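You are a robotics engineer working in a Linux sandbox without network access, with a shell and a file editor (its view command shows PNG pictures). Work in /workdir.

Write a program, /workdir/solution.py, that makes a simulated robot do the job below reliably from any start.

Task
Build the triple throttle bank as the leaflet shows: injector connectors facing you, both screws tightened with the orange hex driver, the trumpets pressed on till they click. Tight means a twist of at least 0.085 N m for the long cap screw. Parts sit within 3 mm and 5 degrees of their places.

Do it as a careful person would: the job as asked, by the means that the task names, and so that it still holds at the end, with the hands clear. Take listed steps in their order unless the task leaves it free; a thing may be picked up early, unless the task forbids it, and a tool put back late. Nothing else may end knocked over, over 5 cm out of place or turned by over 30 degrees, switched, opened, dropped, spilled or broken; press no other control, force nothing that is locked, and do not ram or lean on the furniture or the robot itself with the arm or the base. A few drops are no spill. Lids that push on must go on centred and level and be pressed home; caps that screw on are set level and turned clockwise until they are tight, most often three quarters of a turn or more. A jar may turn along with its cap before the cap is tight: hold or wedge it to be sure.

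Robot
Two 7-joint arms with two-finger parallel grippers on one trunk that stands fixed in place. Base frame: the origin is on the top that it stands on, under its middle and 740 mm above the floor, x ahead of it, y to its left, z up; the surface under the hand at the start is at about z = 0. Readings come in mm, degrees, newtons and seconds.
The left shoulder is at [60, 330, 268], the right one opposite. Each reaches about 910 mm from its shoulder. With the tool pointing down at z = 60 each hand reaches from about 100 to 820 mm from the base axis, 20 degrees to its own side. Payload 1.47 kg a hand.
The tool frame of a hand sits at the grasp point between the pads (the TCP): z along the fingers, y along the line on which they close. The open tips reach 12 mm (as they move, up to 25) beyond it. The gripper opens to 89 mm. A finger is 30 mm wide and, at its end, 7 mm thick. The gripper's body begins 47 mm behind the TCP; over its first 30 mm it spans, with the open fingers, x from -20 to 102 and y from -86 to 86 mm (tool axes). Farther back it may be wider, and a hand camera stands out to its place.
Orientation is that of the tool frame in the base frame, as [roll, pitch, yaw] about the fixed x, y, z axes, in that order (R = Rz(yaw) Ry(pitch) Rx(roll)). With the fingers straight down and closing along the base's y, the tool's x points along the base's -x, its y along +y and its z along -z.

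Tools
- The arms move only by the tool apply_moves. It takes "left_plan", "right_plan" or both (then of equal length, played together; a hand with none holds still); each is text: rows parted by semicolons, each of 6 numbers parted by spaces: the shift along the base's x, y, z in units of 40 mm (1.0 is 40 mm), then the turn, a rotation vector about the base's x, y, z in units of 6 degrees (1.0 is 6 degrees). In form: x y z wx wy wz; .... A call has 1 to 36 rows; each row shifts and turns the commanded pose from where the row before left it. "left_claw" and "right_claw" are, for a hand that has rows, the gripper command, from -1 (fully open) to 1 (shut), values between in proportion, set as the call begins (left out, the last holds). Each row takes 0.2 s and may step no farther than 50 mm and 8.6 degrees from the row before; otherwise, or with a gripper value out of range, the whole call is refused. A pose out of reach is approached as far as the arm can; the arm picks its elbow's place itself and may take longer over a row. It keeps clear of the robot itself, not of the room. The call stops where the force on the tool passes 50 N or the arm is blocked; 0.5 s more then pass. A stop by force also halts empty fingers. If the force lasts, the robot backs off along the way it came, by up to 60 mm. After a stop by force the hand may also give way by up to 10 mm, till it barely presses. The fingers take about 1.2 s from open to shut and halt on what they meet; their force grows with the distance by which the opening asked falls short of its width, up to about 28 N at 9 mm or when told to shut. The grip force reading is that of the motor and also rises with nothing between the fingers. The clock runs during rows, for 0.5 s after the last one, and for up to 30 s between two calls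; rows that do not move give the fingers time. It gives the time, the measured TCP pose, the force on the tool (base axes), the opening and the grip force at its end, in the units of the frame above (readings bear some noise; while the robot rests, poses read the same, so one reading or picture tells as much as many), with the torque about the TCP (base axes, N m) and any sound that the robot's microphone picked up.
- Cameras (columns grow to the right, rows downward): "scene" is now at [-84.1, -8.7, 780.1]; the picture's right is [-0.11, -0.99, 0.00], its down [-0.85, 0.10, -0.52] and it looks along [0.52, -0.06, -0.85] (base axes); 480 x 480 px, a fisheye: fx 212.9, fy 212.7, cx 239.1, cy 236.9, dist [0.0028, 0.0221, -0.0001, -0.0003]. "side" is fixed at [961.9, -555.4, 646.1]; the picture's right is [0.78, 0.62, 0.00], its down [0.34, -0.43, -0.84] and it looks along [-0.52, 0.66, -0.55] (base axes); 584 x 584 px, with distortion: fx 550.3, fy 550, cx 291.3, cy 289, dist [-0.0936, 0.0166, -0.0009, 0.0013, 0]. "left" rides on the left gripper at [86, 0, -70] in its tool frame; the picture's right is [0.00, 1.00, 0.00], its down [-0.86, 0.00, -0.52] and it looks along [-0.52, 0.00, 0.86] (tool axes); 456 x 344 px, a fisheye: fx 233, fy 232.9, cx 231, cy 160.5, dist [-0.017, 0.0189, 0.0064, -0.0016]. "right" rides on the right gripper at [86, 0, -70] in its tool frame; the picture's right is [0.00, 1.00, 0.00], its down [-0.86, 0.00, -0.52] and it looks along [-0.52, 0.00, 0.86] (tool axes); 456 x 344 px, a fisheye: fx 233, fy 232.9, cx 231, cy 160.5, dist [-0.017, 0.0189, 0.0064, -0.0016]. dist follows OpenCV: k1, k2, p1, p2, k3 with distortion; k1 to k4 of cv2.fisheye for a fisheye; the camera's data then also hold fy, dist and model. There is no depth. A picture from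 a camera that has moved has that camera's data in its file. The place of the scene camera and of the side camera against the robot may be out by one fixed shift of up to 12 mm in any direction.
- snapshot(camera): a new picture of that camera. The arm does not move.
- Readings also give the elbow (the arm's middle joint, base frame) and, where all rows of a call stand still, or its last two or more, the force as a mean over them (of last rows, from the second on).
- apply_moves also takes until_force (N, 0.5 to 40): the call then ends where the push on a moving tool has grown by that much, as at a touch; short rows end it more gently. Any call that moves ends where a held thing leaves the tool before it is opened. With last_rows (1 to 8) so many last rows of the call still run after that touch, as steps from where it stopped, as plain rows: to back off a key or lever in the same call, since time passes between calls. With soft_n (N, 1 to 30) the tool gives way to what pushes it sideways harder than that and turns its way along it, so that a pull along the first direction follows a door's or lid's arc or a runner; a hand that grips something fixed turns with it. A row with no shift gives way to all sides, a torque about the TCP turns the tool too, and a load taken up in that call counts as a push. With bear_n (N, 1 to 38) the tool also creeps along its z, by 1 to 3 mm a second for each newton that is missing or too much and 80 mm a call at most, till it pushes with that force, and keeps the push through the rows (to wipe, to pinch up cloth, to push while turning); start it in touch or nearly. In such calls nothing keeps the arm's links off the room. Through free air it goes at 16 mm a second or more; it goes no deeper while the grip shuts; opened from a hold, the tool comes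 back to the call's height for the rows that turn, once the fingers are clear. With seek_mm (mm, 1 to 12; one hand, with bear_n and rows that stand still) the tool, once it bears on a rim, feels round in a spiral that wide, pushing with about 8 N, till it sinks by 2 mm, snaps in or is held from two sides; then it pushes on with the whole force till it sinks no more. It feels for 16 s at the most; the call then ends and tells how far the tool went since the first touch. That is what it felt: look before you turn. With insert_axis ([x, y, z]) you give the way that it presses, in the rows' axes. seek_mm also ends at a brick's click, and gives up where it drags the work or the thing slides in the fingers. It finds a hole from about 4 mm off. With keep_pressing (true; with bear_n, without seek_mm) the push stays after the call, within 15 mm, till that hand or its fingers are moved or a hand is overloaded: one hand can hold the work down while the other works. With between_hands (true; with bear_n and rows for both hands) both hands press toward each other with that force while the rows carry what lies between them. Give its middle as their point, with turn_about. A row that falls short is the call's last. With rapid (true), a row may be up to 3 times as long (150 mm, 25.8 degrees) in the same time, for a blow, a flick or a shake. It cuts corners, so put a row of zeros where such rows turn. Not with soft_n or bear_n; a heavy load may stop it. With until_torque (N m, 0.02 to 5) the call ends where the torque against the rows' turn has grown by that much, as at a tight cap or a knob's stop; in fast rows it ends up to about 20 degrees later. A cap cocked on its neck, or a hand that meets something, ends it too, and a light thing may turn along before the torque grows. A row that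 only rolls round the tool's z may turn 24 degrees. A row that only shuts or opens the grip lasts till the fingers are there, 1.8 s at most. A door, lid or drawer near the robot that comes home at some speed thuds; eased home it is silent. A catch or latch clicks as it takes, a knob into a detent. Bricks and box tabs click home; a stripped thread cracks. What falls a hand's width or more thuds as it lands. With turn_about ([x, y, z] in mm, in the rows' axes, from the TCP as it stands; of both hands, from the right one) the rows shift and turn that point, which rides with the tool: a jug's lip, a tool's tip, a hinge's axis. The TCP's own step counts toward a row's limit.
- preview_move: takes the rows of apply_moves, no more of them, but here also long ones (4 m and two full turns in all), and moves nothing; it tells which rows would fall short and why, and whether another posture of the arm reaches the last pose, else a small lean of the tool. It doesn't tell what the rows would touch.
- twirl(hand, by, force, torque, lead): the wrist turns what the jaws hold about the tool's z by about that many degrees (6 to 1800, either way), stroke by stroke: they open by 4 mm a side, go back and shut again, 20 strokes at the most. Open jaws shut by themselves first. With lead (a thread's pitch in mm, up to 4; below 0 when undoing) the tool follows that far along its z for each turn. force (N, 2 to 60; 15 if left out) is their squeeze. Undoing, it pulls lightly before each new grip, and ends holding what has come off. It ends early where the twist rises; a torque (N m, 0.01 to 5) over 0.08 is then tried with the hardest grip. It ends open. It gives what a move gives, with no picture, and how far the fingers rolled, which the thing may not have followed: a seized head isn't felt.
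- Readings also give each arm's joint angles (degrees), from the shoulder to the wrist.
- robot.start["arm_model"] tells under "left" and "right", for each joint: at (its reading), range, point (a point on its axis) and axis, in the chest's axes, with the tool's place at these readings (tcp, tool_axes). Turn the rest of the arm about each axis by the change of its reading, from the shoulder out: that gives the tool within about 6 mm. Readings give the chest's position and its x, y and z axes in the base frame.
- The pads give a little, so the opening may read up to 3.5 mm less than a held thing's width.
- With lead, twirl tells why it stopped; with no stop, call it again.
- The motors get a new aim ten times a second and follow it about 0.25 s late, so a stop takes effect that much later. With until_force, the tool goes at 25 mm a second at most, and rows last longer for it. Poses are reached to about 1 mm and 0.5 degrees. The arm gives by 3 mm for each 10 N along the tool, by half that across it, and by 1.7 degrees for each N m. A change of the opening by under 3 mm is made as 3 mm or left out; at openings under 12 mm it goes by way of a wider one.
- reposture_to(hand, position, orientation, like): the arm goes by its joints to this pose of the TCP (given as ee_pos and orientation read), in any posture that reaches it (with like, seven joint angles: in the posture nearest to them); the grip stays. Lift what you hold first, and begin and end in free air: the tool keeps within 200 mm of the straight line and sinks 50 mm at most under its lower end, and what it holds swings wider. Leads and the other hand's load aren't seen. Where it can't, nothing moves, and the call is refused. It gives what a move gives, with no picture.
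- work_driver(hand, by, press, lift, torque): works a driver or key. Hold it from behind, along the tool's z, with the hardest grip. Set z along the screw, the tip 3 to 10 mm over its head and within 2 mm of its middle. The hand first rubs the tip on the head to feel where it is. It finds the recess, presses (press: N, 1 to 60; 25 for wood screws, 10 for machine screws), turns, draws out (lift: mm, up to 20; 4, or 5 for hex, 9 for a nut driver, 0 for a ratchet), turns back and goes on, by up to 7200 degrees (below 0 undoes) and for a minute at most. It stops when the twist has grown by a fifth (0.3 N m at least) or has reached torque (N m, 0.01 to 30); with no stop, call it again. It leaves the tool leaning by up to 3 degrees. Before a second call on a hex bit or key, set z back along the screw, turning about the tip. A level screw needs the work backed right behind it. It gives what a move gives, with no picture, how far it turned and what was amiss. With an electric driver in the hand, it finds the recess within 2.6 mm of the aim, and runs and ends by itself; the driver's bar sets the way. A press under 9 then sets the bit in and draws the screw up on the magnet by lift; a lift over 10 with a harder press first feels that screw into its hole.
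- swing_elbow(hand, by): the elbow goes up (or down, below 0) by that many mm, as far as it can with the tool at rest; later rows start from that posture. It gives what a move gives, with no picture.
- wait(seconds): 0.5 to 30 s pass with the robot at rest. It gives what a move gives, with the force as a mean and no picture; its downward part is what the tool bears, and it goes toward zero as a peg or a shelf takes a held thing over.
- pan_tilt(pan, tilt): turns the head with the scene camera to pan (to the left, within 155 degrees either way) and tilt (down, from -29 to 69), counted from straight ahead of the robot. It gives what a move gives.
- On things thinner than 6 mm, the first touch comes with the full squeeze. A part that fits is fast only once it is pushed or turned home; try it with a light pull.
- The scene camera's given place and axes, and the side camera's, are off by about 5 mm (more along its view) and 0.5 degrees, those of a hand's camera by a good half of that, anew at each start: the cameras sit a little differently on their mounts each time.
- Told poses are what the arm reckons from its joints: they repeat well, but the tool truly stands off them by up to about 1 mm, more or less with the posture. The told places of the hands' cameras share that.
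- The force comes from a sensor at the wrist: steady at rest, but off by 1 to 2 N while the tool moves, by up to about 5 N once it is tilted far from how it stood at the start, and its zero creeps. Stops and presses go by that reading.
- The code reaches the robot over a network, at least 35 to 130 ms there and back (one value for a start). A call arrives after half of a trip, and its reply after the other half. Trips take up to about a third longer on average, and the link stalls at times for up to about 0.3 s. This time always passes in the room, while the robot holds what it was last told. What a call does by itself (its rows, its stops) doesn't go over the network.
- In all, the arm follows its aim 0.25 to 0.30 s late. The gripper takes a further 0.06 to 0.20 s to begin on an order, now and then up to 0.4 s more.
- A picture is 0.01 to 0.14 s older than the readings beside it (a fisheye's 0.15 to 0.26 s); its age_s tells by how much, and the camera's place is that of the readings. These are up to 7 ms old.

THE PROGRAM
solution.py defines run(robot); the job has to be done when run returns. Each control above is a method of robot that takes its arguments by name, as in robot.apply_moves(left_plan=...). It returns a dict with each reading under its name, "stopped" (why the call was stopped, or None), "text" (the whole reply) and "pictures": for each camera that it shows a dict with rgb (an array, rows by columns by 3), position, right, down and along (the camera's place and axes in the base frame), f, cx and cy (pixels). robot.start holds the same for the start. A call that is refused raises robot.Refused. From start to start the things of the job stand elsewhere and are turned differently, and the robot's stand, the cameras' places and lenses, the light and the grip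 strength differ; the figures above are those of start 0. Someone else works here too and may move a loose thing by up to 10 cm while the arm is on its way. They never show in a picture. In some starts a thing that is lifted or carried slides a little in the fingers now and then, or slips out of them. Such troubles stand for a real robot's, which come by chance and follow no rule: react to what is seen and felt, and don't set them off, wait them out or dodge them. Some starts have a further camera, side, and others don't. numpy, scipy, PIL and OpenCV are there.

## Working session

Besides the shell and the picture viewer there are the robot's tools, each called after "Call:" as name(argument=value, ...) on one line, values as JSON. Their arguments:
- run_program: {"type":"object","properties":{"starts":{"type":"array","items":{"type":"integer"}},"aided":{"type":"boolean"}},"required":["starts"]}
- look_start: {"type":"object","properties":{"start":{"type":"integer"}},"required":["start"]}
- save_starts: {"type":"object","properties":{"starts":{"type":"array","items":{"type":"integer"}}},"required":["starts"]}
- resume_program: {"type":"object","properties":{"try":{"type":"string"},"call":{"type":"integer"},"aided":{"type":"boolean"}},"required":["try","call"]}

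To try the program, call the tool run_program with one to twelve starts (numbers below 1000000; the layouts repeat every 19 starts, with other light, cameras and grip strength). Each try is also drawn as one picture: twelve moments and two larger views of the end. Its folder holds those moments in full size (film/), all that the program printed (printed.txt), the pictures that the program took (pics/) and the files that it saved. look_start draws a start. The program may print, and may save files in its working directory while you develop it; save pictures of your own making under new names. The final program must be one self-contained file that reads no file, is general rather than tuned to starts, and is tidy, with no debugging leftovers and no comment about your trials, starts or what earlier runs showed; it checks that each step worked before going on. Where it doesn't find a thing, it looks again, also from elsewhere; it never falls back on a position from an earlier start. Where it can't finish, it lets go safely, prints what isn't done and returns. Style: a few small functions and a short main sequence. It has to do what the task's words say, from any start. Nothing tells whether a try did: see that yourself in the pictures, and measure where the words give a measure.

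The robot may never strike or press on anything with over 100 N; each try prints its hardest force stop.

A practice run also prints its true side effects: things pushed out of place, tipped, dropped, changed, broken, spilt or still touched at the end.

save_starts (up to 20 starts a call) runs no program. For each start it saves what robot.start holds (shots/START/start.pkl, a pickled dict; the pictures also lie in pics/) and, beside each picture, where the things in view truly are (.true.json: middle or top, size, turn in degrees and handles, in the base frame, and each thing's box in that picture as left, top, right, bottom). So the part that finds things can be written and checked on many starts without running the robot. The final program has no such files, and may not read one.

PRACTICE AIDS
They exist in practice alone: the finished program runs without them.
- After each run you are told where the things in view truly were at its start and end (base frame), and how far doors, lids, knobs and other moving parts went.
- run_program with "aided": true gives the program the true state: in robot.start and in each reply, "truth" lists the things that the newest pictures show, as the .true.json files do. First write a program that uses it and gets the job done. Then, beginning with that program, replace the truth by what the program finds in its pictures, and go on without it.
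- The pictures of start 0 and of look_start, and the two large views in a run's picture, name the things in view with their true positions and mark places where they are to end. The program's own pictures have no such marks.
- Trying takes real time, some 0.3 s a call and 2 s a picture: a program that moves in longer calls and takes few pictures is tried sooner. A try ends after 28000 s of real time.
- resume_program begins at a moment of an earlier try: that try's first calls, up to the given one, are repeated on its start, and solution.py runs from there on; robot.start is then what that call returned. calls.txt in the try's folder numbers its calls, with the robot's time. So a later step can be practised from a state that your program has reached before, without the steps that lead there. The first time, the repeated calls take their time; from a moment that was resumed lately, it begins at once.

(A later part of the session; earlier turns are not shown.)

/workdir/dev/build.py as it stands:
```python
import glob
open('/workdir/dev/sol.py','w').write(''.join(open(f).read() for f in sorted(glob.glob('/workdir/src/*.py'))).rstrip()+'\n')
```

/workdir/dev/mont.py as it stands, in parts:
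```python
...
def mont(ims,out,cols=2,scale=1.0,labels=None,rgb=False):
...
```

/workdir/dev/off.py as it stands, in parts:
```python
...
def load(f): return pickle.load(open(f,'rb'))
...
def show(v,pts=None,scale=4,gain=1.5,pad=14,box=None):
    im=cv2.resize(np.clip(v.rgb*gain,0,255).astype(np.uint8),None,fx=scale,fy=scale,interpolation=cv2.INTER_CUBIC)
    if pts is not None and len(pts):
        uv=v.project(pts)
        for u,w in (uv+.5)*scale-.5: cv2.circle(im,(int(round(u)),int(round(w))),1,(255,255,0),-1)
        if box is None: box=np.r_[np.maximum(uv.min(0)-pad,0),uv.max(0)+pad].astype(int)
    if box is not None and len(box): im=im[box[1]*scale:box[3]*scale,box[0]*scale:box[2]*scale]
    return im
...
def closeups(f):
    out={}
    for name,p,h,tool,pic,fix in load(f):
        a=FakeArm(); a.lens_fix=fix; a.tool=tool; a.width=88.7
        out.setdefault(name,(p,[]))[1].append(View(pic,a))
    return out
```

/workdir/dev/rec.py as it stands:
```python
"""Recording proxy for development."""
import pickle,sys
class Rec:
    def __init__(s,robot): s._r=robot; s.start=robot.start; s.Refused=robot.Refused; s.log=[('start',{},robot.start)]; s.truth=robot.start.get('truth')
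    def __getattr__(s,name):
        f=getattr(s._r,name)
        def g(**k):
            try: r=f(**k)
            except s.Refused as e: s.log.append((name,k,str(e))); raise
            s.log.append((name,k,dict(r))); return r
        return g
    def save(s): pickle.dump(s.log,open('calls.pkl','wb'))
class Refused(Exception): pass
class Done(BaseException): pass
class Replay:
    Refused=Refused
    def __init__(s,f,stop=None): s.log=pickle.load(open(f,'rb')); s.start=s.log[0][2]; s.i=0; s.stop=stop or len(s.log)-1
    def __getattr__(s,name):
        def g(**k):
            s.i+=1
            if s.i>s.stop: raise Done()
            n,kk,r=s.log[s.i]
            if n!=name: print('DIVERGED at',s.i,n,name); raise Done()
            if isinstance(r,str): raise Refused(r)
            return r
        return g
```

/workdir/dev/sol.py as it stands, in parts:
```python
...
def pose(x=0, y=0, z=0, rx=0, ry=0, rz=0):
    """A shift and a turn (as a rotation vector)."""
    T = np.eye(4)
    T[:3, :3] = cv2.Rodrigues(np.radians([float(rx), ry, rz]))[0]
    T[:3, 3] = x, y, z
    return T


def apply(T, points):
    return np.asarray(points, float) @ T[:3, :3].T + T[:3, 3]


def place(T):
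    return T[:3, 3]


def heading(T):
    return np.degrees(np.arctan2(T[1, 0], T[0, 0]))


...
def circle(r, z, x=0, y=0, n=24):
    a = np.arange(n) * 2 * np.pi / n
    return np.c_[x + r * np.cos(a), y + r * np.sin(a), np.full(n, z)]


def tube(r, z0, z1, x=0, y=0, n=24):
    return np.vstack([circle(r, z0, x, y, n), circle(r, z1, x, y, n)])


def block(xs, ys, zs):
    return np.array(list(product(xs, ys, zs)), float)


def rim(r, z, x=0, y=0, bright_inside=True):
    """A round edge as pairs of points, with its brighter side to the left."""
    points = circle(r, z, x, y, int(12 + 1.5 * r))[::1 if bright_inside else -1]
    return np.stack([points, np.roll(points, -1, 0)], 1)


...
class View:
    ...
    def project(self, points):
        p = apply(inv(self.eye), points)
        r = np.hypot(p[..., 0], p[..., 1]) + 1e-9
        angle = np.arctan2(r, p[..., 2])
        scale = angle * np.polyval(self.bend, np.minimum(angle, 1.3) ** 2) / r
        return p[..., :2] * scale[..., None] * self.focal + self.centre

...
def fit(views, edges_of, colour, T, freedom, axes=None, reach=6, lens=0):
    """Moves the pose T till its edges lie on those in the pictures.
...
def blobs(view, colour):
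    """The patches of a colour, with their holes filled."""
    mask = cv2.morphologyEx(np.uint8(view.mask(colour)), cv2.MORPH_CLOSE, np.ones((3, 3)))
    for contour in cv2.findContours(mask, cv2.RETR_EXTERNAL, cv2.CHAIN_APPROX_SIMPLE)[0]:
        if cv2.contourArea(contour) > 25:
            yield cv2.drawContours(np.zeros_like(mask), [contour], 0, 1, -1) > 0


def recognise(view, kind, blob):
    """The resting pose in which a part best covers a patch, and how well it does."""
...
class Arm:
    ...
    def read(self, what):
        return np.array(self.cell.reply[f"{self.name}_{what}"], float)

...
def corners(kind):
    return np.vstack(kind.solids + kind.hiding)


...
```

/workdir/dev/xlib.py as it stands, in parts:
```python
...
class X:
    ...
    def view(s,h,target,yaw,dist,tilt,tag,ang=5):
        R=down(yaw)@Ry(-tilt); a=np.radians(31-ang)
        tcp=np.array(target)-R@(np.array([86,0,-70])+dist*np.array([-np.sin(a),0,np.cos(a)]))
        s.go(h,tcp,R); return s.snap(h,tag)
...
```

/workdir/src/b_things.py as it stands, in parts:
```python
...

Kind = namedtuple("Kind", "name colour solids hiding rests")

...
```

View /workdir/start0/pics/000_side.png

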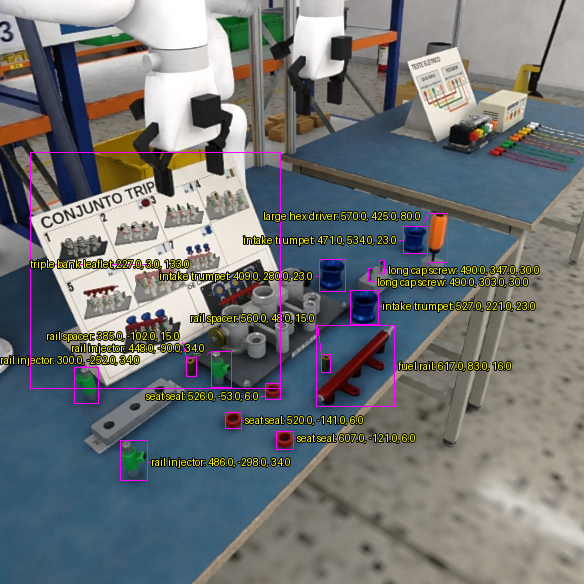

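View /workdir/start0/pics/000_scene.png

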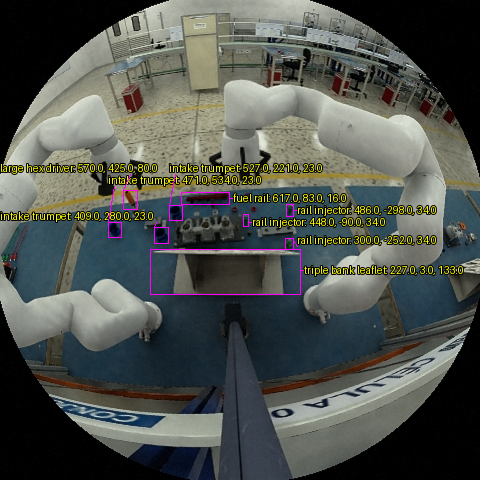

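```bash
cd /workdir && cat dev/lay.py dev/mont.py; ls my | head -80; ls shots/0 shots/0/pics; python3 -c "
import json;d=json.load(open('shots/0/pics/000_side.true.json'));print(json.dumps(d)[:5000])"
```

```text
import json,glob,numpy as np
def things(s):
    out=[]
    for f in glob.glob(f'/workdir/shots/{s}/pics/*.true.json'):
        T=json.load(open(f)); T=T if isinstance(T,list) else T.get('things',T)
        for t in T:
            if not any(o['name']==t['name'] and np.allclose(o['centre'],t['centre'],atol=2) for o in out): out.append(t)
    return out
if __name__=='__main__':
  for s in range(19):
    T=things(s); L=[t for t in T if 'leaflet' in t['name']][0]
    a=np.radians(L['yaw']-90); n=np.array([np.cos(a),np.sin(a)]); u=np.array([-n[1],n[0]])
    o=[]
    for t in T:
        if t is L: continue
        p=np.array(t['centre'][:2]); d=p-L['centre'][:2]
        r=min(np.hypot(p[0]-60,abs(p[1])-330),999)
        if r<270 or (d@n<200 and abs(d@u)<290): o.append(f"{t['name'].split()[-1]}{p.astype(int).tolist()} r{r:.0f} n{d@n:.0f} u{d@u:.0f}")
    print(s,len(T),'; '.join(o))
import cv2, numpy as np, sys
def mont(ims,out,cols=2,scale=1.0,labels=None,rgb=False):
    o=[]
    for k,i in enumerate(ims):
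        if isinstance(i,str): i=cv2.imread(i)
        elif rgb: i=i[...,::-1]
        i=cv2.resize(np.ascontiguousarray(i),None,fx=scale,fy=scale,interpolation=cv2.INTER_CUBIC if scale>1 else cv2.INTER_AREA)
        if labels: cv2.putText(i,str(labels[k]),(4,14),cv2.FONT_HERSHEY_SIMPLEX,0.45,(0,255,255),1,cv2.LINE_AA)
        o.append(i)
    H=max(i.shape[0] for i in o); W=max(i.shape[1] for i in o)
    o=[np.pad(i,((0,H-i.shape[0]),(0,W-i.shape[1]),(0,0))) for i in o]
    while len(o)%cols: o.append(np.zeros_like(o[0]))
    cv2.imwrite(out,np.vstack([np.hstack(o[k:k+cols]) for k in range(0,len(o),cols)]))
if __name__=='__main__':
    mont(sys.argv[4:],sys.argv[1],int(sys.argv[2]),float(sys.argv[3]),[a.split('/')[-1] for a in sys.argv[4:]])
a.png
b.png
c.png
c003.pkl
leaf.png
m0.png
m1.png
m10.png
m15.png
m2.png
m3.png
shots/0:
pics
start.pkl

shots/0/pics:
000_left.json
000_left.png
000_left.true.json
000_right.json
000_right.png
000_right.true.json
000_scene.json
000_scene.png
000_scene.true.json
000_side.json
000_side.png
000_side.true.json
{"time_s": 0.0, "things": [{"name": "seat seal", "centre": [520.0, -141.0, 6.0], "size": [25.0, 25.0, 12.0], "yaw": 170.0, "tilt": 0, "foot_top_z": [0.0, 12.0], "box": [225, 412, 241, 428]}, {"name": "rail injector", "centre": [486.0, -298.0, 34.0], "size": [20.0, 34.0, 68.0], "yaw": 125.0, "tilt": 0, "foot_top_z": [0.0, 68.0], "box": [120, 440, 147, 480]}, {"name": "seat seal", "centre": [526.0, -53.0, 6.0], "size": [25.0, 25.0, 12.0], "yaw": -125.0, "tilt": 0, "foot_top_z": [0.0, 12.0], "box": [265, 383, 280, 399]}, {"name": "rail injector", "centre": [448.0, -90.0, 34.0], "size": [20.0, 34.0, 68.0], "yaw": 101.0, "tilt": 0, "foot_top_z": [0.0, 68.0], "box": [211, 351, 231, 387]}, {"name": "seat seal", "centre": [607.0, -121.0, 6.0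], "size": [25.0, 25.0, 12.0], "yaw": 161.0, "tilt": 0, "foot_top_z": [0.0, 12.0], "box": [276, 431, 293, 449]}, {"name": "rail injector", "centre": [300.0, -252.0, 34.0], "size": [20.0, 34.0, 68.0], "yaw": -69.0, "tilt": 0, "foot_top_z": [0.0, 68.0], "box": [74, 367, 98, 403]}, {"name": "rail spacer", "centre": [560.0, 48.0, 15.0], "size": [15.0, 14.0, 30.0], "yaw": -28.0, "tilt": 0, "foot_top_z": [0.0, 30.0], "box": [321, 354, 330, 372]}, {"name": "rail spacer", "centre": [385.0, -102.0, 15.0], "size": [15.0, 14.0, 30.0], "yaw": -65.0, "tilt": 0, "foot_top_z": [0.0, 30.0], "box": [186, 357, 196, 376]}, {"name": "fuel rail", "centre": [617.0, 83.0, 16.0], "size": [236.0, 44.0, 32.0], "yaw": 91.0, "tilt": 0, "foot_top_z": [0.0, 32.0], "box": [316, 325, 394, 406]}, {"name": "long cap screw", "centre": [490.0, 303.0, 30.0], "size": [10.0, 10.0, 51.0], "yaw": 90.0, "tilt": 0, "foot_top_z": [4.0, 55.0], "box": [368, 268, 373, 281]}, {"name": "long cap screw", "centre": [490.0, 347.0, 30.0], "size": [10.0, 10.0, 51.0], "yaw": 90.0, "tilt": 0, "foot_top_z": [4.0, 55.0], "box": [379, 260, 384, 273]}, {"name": "intake trumpet", "centre": [409.0, 280.0, 23.0], "size": [54.0, 54.0, 46.0], "yaw": 95.0, "tilt": 0, "foot_top_z": [0.0, 46.0], "box": [319, 259, 345, 291]}, {"name": "intake trumpet", "centre": [471.0, 534.0, 23.0], "size": [54.0, 54.0, 46.0], "yaw": 142.0, "tilt": 0, "foot_top_z": [0.0, 46.0], "box": [403, 226, 427, 253]}, {"name": "intake trumpet", "centre": [527.0, 221.0, 23.0], "size": [54.0, 54.0, 46.0], "yaw": -44.0, "tilt": 0, "foot_top_z": [0.0, 46.0], "box": [350, 290, 378, 324]}, {"name": "triple bank leaflet", "centre": [227.0, 3.0, 133.0], "size": [420.0, 193.0, 265.0], "yaw": 83.0, "tilt": 0, "foot_top_z": [0.0, 265.0], "box": [30, 152, 280, 388]}, {"name":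 "large hex driver", "centre": [570.0, 425.0, 80.0], "size": [31.0, 27.0, 152.0], "yaw": 90.0, "tilt": 0, "foot_top_z": [4.0, 156.0], "box": [427, 213, 447, 262]}]}
```

View /workdir/my/leaf.png

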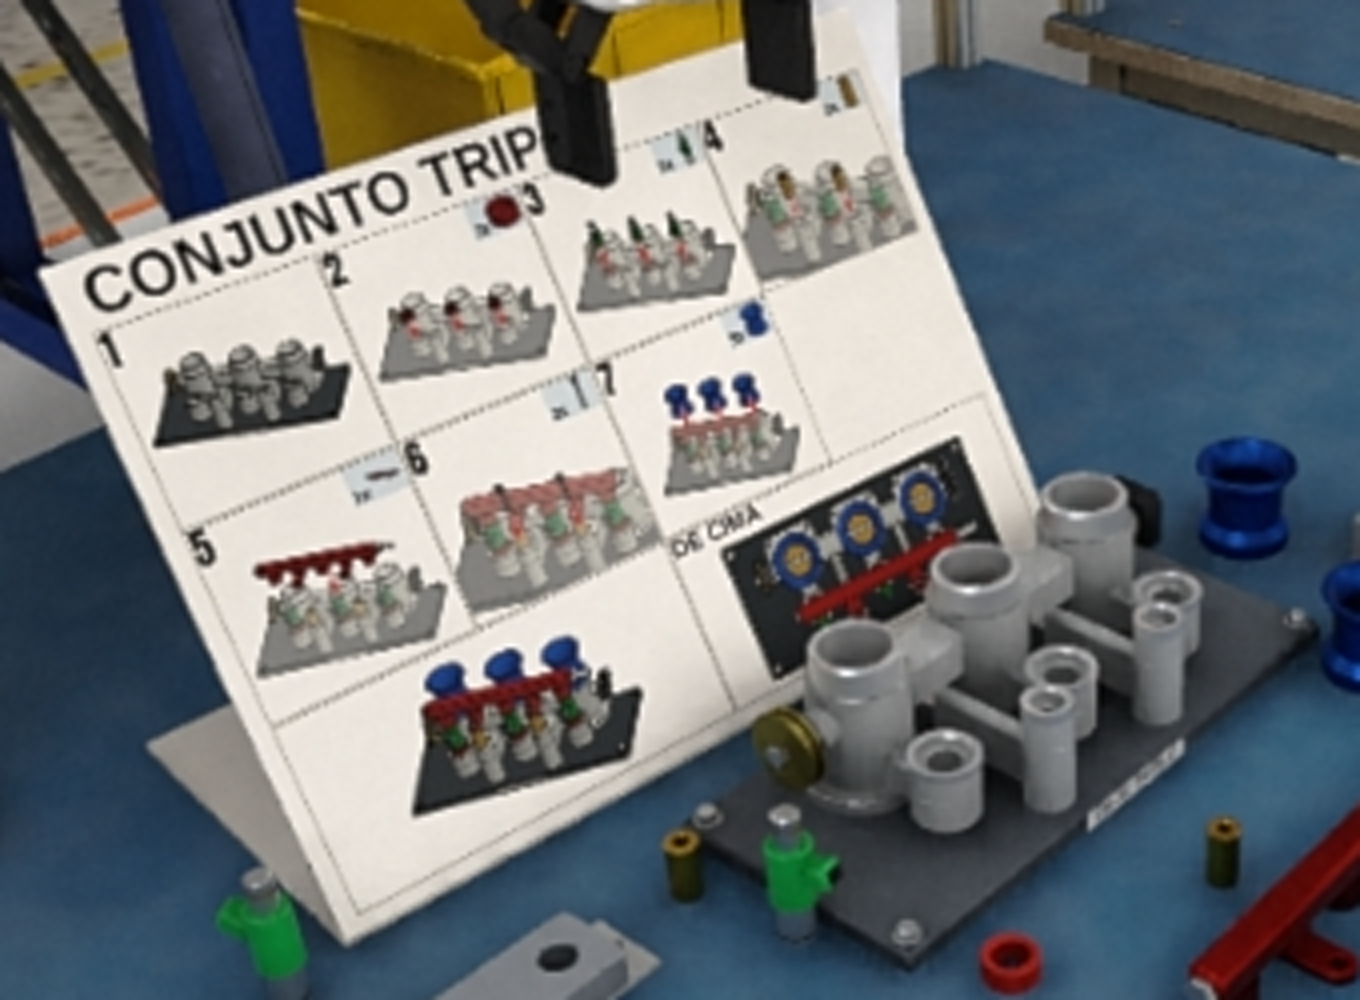

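```bash
cd /workdir && python3 dev/lay.py; cat dev/xlib.py dev/exp.py
```

```text
0 16 injector[300, -252] r252 n104 u-244; spacer[385, -102] r397 n170 u-85
1 16 injector[199, -340] r139 n43 u-323; trumpet[333, -104] r354 n173 u-85; trumpet[241, 312] r182 n73 u329
2 16 seal[221, -348] r162 n-40 u-271; trumpet[285, 290] r229 n101 u354
3 16 seal[345, -168] r328 n123 u-226; trumpet[315, 335] r255 n155 u277
4 16 injector[333, -167] r318 n153 u-139; trumpet[372, 252] r322 n177 u281
5 16 injector[281, -400] r232 n66 u-374; seal[351, -201] r318 n150 u-180; spacer[350, -127] r354 n154 u-106; trumpet[289, 310] r230 n124 u334
6 16 seal[334, -172] r316 n155 u-149; injector[235, -394] r186 n41 u-364
7 16 injector[300, -322] r240 n145 u-277; spacer[316, -110] r338 n146 u-64; trumpet[384, 202] r348 n192 u252; trumpet[276, 266] r225 n80 u308; trumpet[267, 416] r224 n60 u457
8 16 seal[332, -153] r325 n152 u-185; trumpet[273, 294] r216 n93 u262
9 16 injector[322, -237] r278 n142 u-176; trumpet[311, 331] r251 n131 u392
10 16 injector[249, -178] r243 n12 u-259; seal[193, -354] r135 n-47 u-434; injector[300, -314] r241 n61 u-396; trumpet[412, 244] r362 n183 u160
11 16 spacer[368, -242] r320 n91 u-282; spacer[238, -402] r192 n-73 u-406; trumpet[283, 325] r223 n146 u288
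12 16 spacer[238, -310] r179 n27 u-286; trumpet[371, 221] r330 n197 u235
13 16 injector[323, -315] r263 n157 u-238; seal[305, -433] r266 n167 u-357; trumpet[281, 233] r241 n-7 u287
14 16 injector[322, -122] r335 n92 u-254; seal[376, -95] r394 n146 u-226; injector[261, -161] r263 n32 u-294; trumpet[415, 388] r360 n177 u257; trumpet[277, 415] r233 n38 u282
15 16 seal[341, -192] r313 n171 u-207; injector[317, -125] r329 n149 u-139; spacer[232, -316] r173 n58 u-327; trumpet[332, -36] r401 n167 u-51
16 16 injector[213, -321] r153 n46 u-277; trumpet[281, 393] r230 n52 u440
17 16 seal[233, -431] r200 n47 u-444; seal[258, -260] r210 n77 u-274; spacer[326, -87] r360 n151 u-103
18 16 injector[268, -324] r208 n66 u-390; spacer[343, 38] r407 n148 u-30; trumpet[266, 402] r218 n77 u336
import numpy as np, pickle, os, time
from scipy.spatial.transform import Rotation as Rot
np.set_printoptions(precision=2,suppress=True,linewidth=160)
def R_of(o): return Rot.from_euler('xyz',o,degrees=True).as_matrix()
def down(yaw): return R_of([180,0,yaw])
def Rz(a): return Rot.from_euler('z',a,degrees=True).as_matrix()
def Ry(a): return Rot.from_euler('y',a,degrees=True).as_matrix()
def wrap(a): return (a+180)%360-180
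def tip(w): return 12+np.sqrt(55**2-(w/2-8.9)**2)-42.04
SH={'left':np.array([60,330]),'right':np.array([60,-330])}
class X:
    def __init__(s,robot):
        s.r=robot; s.last=robot.start; s.log=[]; s.cmd={}
        for h in SH: s.sync(h)
    def sync(s,h): s.cmd[h]=[s.pos(h),s.R(h)]
    def pos(s,h): return np.array(s.last[h+'_ee_pos'],float)
    def R(s,h): return R_of(s.last[h+'_orientation'])
    def F(s,h): return np.array(s.last[h+'_contact_force'])
    def call(s,name,**k):
        r=getattr(s.r,name)(**k); 
        if 'clock' in r: s.last=r
        return r
    def az(s,h,p): return np.degrees(np.arctan2(p[1]-SH[h][1],p[0]-SH[h][0]))
    def rel(s,h,p,R): return wrap(np.degrees(np.arctan2(R[1,1],R[0,1]))+90-s.az(h,p))
    def go(s,h,p,R=None,w=None,step=40,hold=0,**k):
        p0,R0=s.cmd[h]; p=np.array(p,float); R=R0 if R is None else R
        r0=s.rel(h,p0,R0); j7=s.last[h+'_joint angles'][6]*(1 if h=='left' else -1)
        r0=j7+wrap(r0-j7)
        dy=s.rel(h,p,R)+s.az(h,p)-r0-s.az(h,p0)
        T=Rot.from_matrix(Rz(-dy)@R@R0.T).as_rotvec(degrees=True)
        n=max(1,int(np.ceil(max(np.linalg.norm(p-p0)/step,(abs(dy)+np.linalg.norm(T))/8))))
        Rs=[Rz(dy*i/n)@Rot.from_rotvec(T*i/n,degrees=True).as_matrix()@R0 for i in range(n+1)]
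        rows=[np.r_[(p-p0)/n/40,Rot.from_matrix(Rs[i+1]@Rs[i].T).as_rotvec(degrees=True)/6] for i in range(n)]+[np.zeros(6)]*hold
        s.cmd[h]=[p,R]
        while rows:
            a={h+'_plan':'; '.join(' '.join('%.5f'%v for v in r) for r in rows[:36])}
            if w is not None: a[h+'_claw']=float(np.clip(1-w/44.5,-1,1))
            r=s.call('apply_moves',**a,**k); rows=rows[36:]
            if r['stopped']: print('STOP',r['stopped']); s.sync(h); break
        if np.linalg.norm(s.pos(h)-s.cmd[h][0])>3 and not k and False: pass
        return r
    def grip(s,h,w):
        r=s.call('apply_moves',**{h+'_plan':'0 0 0 0 0 0',h+'_claw':float(np.clip(1-w/44.5,-1,1))}); return r
    def st(s,h,tag=''):
        r=s.last; extra={k:v for k,v in r.items() if not k.startswith(('left','right','chest','head','text','truth','pictures','clock','arm_model','stops so far','stopped in')) and v is not None}
        print(tag,'t',r['clock'],s.pos(h),np.array(r[h+'_orientation'])[1:],'F',r[h+'_contact_force'],'T',r[h+'_wrist_torque'],'w',r[h+'_width'],r[h+'_grip_force'],extra)
    def snap(s,cam,tag,settle=True):
        if settle: s.call('wait',seconds=0.5)
        r=s.call('snapshot',camera=cam)
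        d=dict(r['pictures'][cam]); d['tag']=tag; d['cam']=cam
        for h in('left','right'):
            d[h+'_pos']=s.pos(h); d[h+'_R']=s.R(h); d[h+'_w']=s.last[h+'_width']; d[h+'_q']=s.last[h+'_joint angles']
        d['truth']=r.get('truth')
        s.log.append(d); return d
    def view(s,h,target,yaw,dist,tilt,tag,ang=5):
        R=down(yaw)@Ry(-tilt); a=np.radians(31-ang)
        tcp=np.array(target)-R@(np.array([86,0,-70])+dist*np.array([-np.sin(a),0,np.cos(a)]))
        s.go(h,tcp,R); return s.snap(h,tag)
    def save(s,name='log.pkl'): pickle.dump(s.log,open(name,'wb'))
import sys; sys.path.insert(0,'/workdir/dev')
from xlib import *
import fitbody
def U(a): return np.array([np.cos(np.radians(a)),np.sin(np.radians(a)),0])
def truth(x,name,near=None,cam='side'):
    T=[t for t in x.call('snapshot',camera=cam)['truth'] if t['name']==name]
    if near is not None: T.sort(key=lambda t:np.linalg.norm(np.array(t['centre'][:2])-near[:2]))
    return T
def pt(x,name,near,tag='',cam='side'):
    t=truth(x,name,near,cam)[0]; print('   TRUE',tag,name,t['centre'],t['yaw'],t['tilt'],t['foot_top_z'])
def calib(x,h,y0):
    ds=[]
    x.go(h,[450,y0,250],down(0))
    for yaw in (-70,0,70): ds.append(x.view(h,[450,y0,60],yaw,170,0,f'cal{h}{yaw}',ang=12))
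    v0=np.array([450,y0,0,80,49,16.6,44,8.1,25,66,11.6,59,2.85,-50,83.5,20.55,16.7])
    v,_=fitbody.fit(ds,v0,fixed=fitbody.K[3:]); return np.array([v[0],v[1],0]),v[2]
def pick(x,h,p,yaw,ztip,w,wopen,wgrip,hz=190):
    x.go(h,[*x.cmd[h][0][:2],hz]); x.go(h,[p[0],p[1],hz],down(yaw),w=wopen)
    z=ztip+tip(w); x.go(h,[p[0],p[1],z+20]); x.go(h,[p[0],p[1],z],step=10); x.st(h,'down')
    x.grip(h,wgrip); x.st(h,'gripped'); x.go(h,[p[0],p[1],z+20],step=10); x.go(h,[p[0],p[1],hz]); x.st(h,'lifted')
def steps(x,h,dz,n,tag):
    for i in range(n):
        x.go(h,x.cmd[h][0]-[0,0,dz],hold=2); x.st(h,f'{tag} cmd {x.cmd[h][0][2]:.1f}')
        if abs(x.F(h)[2])>36: break
def push(x,h,F,tag='push',maxd=40,step=3,lat=True):
    z0=x.cmd[h][0][2]
    for i in range(30):
        f=x.F(h)
        if f[2]>F-1.5 or z0-x.pos(h)[2]>maxd: break
        d=np.array([0.12*f[0]*lat,0.12*f[1]*lat,-min(step,(F-f[2])*0.45+0.3)])
        d[:2][abs(f[:2])<1.5]=0
        x.go(h,x.cmd[h][0]+d,hold=1); x.st(h,f'{tag} cmd {x.cmd[h][0]}')
def unload(x,h):
    x.go(h,x.pos(h)); x.st(h,'unload')
```

```bash
cd /workdir && cat > dev/t14.py <<'E'
from off import *
C=closeups('/workdir/runs/012_start4/close.pkl')
ims=[];lab=[]
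for k,(p,V) in C.items():
    print(k,p,len(V),[place(v.eye).round() for v in V])
    if 'screw' in k or 'rail' in k or 'driver' in k:
        for v in V[:3]:
            ims.append(np.clip(v.rgb*1.5,0,255).astype(np.uint8)); lab.append(k)
mont(ims,'/workdir/my/a.png',3,1.0,lab,rgb=True)
E
python3 dev/t14.py
```

```text
inj [[   1.      0.      0.    470.43]
 [   0.      1.      0.   -458.92]
 [   0.      0.      1.      0.  ]
 [   0.      0.      0.      1.  ]] 8 [array([ 474., -497.,  162.]), array([ 509., -458.,  162.]), array([ 469., -421.,  162.]), array([ 473., -561.,  118.]), array([ 544., -529.,  118.]), array([ 572., -458.,  118.]), array([ 541., -387.,  118.]), array([ 469., -359.,  118.])]
spacer [[  1.     0.     0.   538.78]
 [  0.     1.     0.   -32.1 ]
 [  0.     0.     1.     0.  ]
 [  0.     0.     0.     1.  ]] 3 [array([554., -68., 162.]), array([577., -31., 162.]), array([551.,   4., 162.])]
rail [[  1.     0.     0.   558.45]
 [  0.     1.     0.   100.24]
 [  0.     0.     1.    -0.  ]
 [  0.     0.     0.     1.  ]] 5 [array([559.,  58., 162.]), array([601., 101., 163.]), array([558., 144., 163.]), array([559., -32., 125.]), array([558., 234., 124.])]
driver [[  0.77  -0.64   0.   567.81]
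 [  0.64   0.77   0.   323.94]
 [  0.     0.     1.     0.  ]
 [  0.     0.     0.     1.  ]] 5 [array([568., 287., 264.]), array([605., 325., 264.]), array([568., 362., 264.]), array([568., 191., 227.]), array([568., 458., 227.])]
trumpet [[  1.     0.     0.   563.47]
 [  0.     1.     0.   434.85]
 [  0.     0.     1.     0.  ]
 [  0.     0.     0.     1.  ]] 3 [array([578., 395., 173.]), array([577., 477., 193.]), array([688., 436., 112.])]
screws [[  0.  -1.   0. 486.]
 [  1.   0.   0. 226.]
 [  0.   0.   1.   0.]
 [  0.   0.   0.   1.]] 5 [array([486., 190., 174.]), array([522., 228., 174.]), array([486., 263., 174.]), array([487., 125., 150.]), array([588., 227., 150.])]
```

View /workdir/my/a.png

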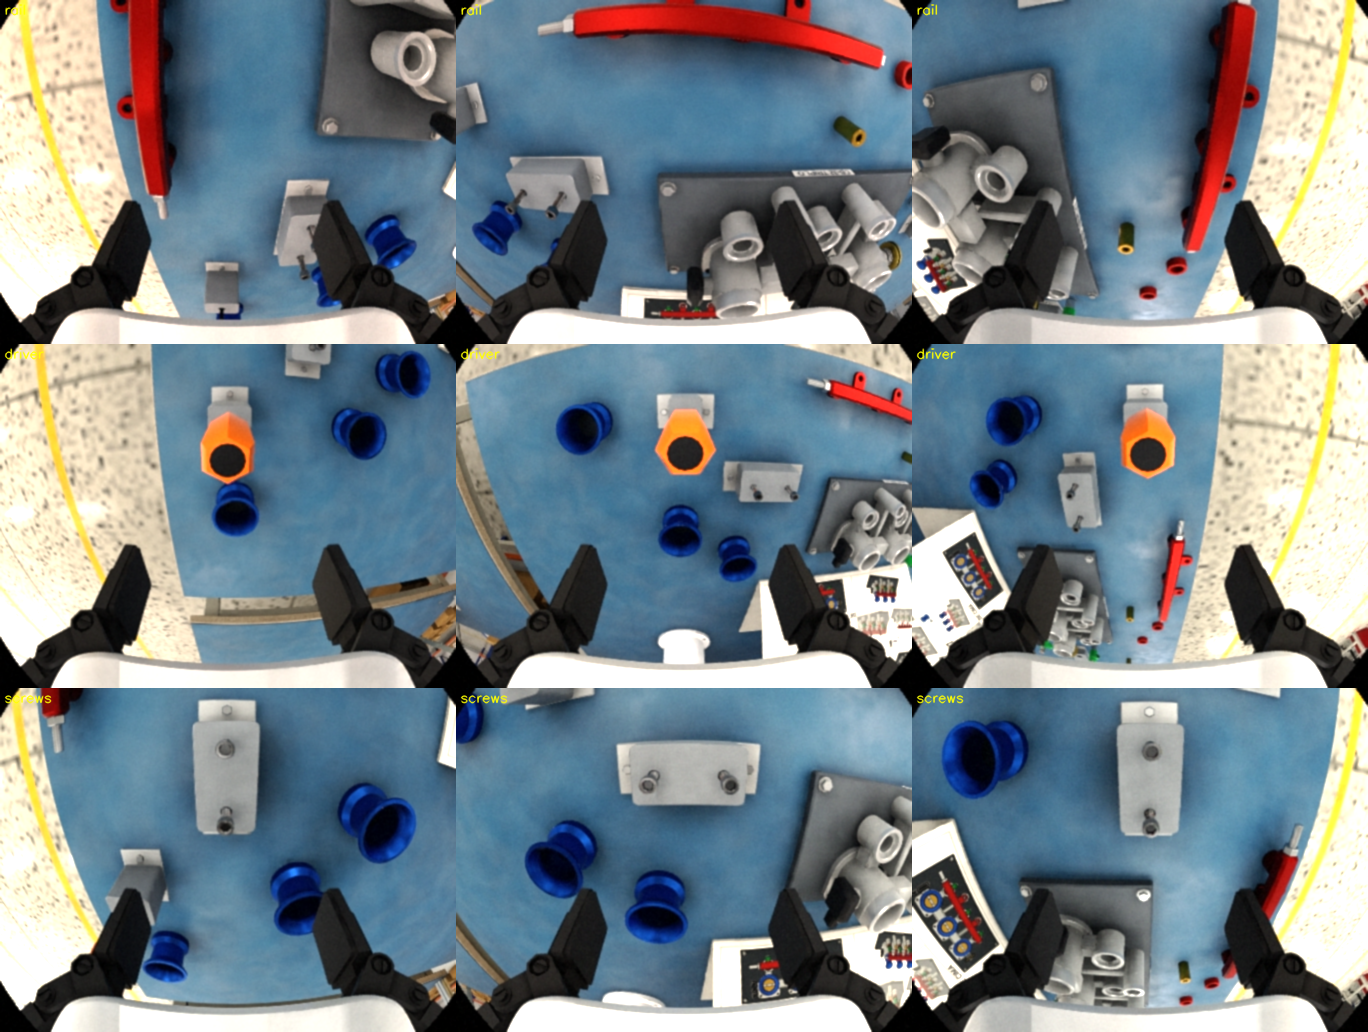

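```bash
cd /workdir && cat > dev/t14.py <<'E'
from off import *
C=closeups('/workdir/runs/012_start4/close.pkl')
p,V=C['screws']; ims=[]
for v in V:
  for y in (-22,22):
    c=v.project(np.array([[486,226+y,42.]]))[0].astype(int)
    ims.append(show(v,None,5,1.8,box=[c[0]-26,c[1]-30,c[0]+26,c[1]+30]))
mont(ims,'/workdir/my/a.png',5,1.0,rgb=True)
E
python3 dev/t14.py
```

```text
(no output)
```

View /workdir/my/a.png

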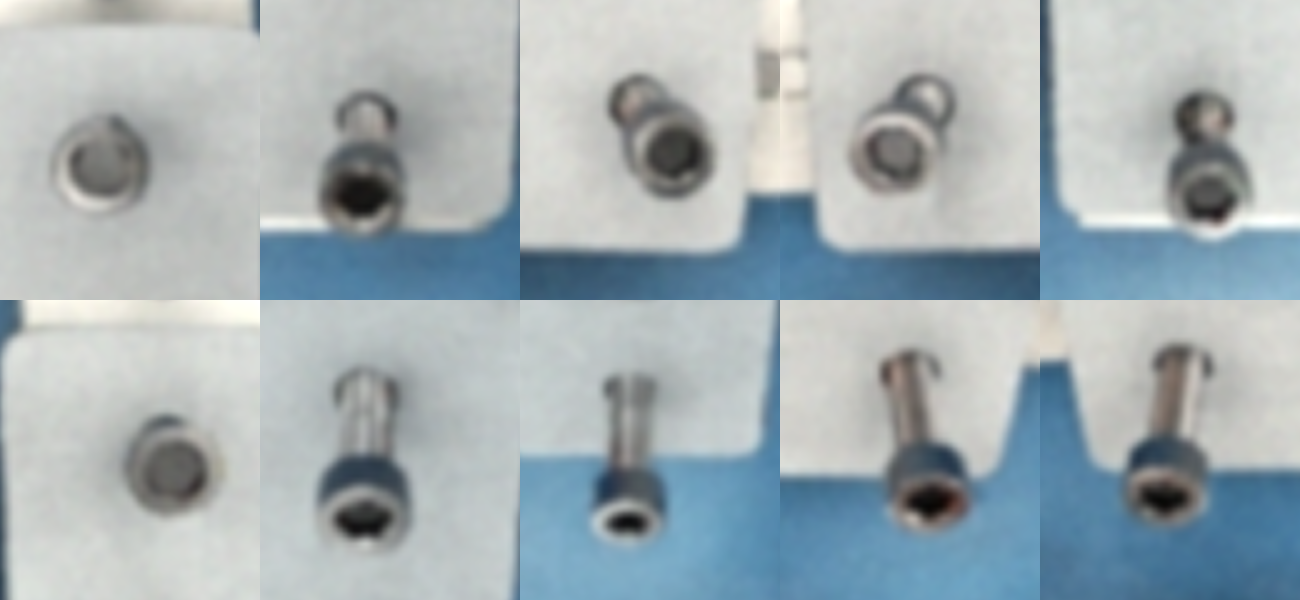

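```bash
cd /workdir && python3 - <<'E'
s=open('src/b_things.py').read()
a=s.index('Kind = namedtuple'); b=s.index('SEATS = ')
new='''Grip = namedtuple("Grip", "tips width opening squeeze yaws aside", defaults=(0, None, 0))


class Kind:
    """A part's looks, as it stands upright, and how it is held.

    solids are the convex pieces in its colour, extra those in others, marks the edges on its faces.
    """

    def __init__(self, name, colour, grip, solids, extra=(), marks=(), outlined=True, headings=1):
        self.name, self.colour, self.grip, self.solids, self.extra = name, colour, grip, solids, extra
        self.marks, self.outlined, self.round = marks, outlined, headings == 1
        self.rests = [pose(rz=a) for a in np.arange(headings) * 360 / headings]
        self.corners = np.vstack([*solids, *extra])
        self.height = self.corners[:, 2].max()

    def edges(self, view, T):
        outline = [view.outline(self.solids, T, self.extra)] if self.outlined else []
        return np.vstack([*outline, *self.marks])


SEAL = Kind("seal", "red", Grip(6.5, 22, 38, 21), [tube(12.5, 0, 12)])
INJECTOR = Kind("injector", "green", Grip(55, 12, 28, yaws=range(-90, 91, 15)),
                [tube(9.85, 22.4, 51), apply(pose(z=35.4, ry=-24), block((4, 22), (-6.7, 6.7), (-3.1, 3.1)))],
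                [tube(8, 0, 20), tube(6, 51, 68)], headings=18)
SPACER = Kind("spacer", "brass", Grip(14, 14.6, 30), [tube(7.3, 0, 30)],
              marks=[rim(7.4, 29.7), rim(3.3, 29.7, bright_inside=False)], outlined=False)
RAIL = Kind("rail", "red", Grip(17, 18, 34, yaws=(-90, 90)),
            [block((-8.5, 8.5), (y, y + 12.5), (15, 31.5)) for y in np.arange(-100, 100, 12.5)]
            + [np.vstack([tube(8, 0, 5, 25, y), block([0], (y - 8, y + 8), (0, 5))]) for y in (-40, 40)],
            [tube(11, 0, 14, 0, y) for y in (-80, 0, 80)] + [tube(6, 17, 29, 0, y) for y in (-106, 112, 124)],
            [rim(3.6, 4.5, 25, y, False) for y in (-40, 40)], headings=48)
SCREW = Kind("screw", "grey", Grip(42, 10, 22, aside=-6), [tube(3, 0, 45), tube(5, 45, 51)],
             marks=[rim(2.9, 50.5, bright_inside=False)], outlined=False)
DRIVER = Kind("driver", "orange", Grip(100, 27, 46, yaws=range(-120, 181, 60)),
              [np.vstack([circle(r, z, n=6) for r, z in ((8.2, 73), (15.5, 87), (15.5, 145.5), (13.5, 151))])],
              [tube(3, 0, 73)], [rim(8.7, 151.6, bright_inside=False)], headings=9)
TRUMPET = Kind("trumpet", "blue", Grip(28, 53.6, 64),
               [tube(24.2, 0, 13), tube(20, 13, 43), tube(26.8, 43.3, 46)])

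'''
open('src/b_things.py','w').write(s[:a]+new+s[b:])
E
cat > dev/t14.py <<'E'
from off import *
C=closeups('/workdir/runs/012_start4/close.pkl')
p,V=C['rail']
ims=[]
for v in V:
    for b in blobs(v,'red'):
        sc,T=recognise(v,RAIL,b)
        if sc>0.4:
            T2,sh=fit([v],RAIL.edges,'red',T,(4,4,0,0,0,5),reach=8)
            print(sc,place(T),heading(T),'->',place(T2),heading(T2),sh)
            ims.append(show(v,apply(T2,RAIL.edges(v,T2).mean(1)),3))
mont(ims,'/workdir/my/a.png',3,1.0,rgb=True)
E
python3 dev/t14.py; grep -o '"name": "fuel rail[^}]*}' runs/012_start4/*.json runs/012_start4/*.txt | head; ls runs/012_start4
```

```text
0.6868059701492537 [610.83  82.92  -0.  ] 0.0 -> [610.71  82.7   -0.  ] -2.531181982425727 0.05641025641025641
0.7284896521356231 [608.62  69.23  -0.  ] 0.0 -> [609.09  65.34  -0.  ] -3.1978804412597084 0.7380073800738007
0.7016952721912183 [610.87  83.28  -0.  ] 0.0 -> [612.34  83.8   -0.  ] -1.5982833301213664 0.20093457943925233
0.7727475800446761 [609.56  60.96   0.  ] 0.0 -> [609.13  64.95   0.  ] -1.8104058363907425 0.48255813953488375
0.6052631578947368 [1200.48 -530.22    0.  ] -149.99999999999997 -> [1198.24 -533.34   -0.  ] -145.61531166551995 0.2585034013605442
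0.4306930693069307 [  51.32 -355.38    0.  ] 150.0 -> [  58.44 -350.63   -0.  ] 150.45393845675824 0.5357142857142857
0.5816733067729084 [1211.44 -278.07    0.  ] -135.0 -> [1211.1  -282.01    0.  ] -130.86136457214184 0.07741935483870968
0.6598629093678599 [610.13  78.12   0.  ] 0.0 -> [609.53  78.3   -0.  ] -3.038582252109084 0.3350253807106599
calls.pkl
calls.txt
close.pkl
film
film.png
pics
printed.txt
solution.pygrep: runs/012_start4/*.json: No such file or directory
```

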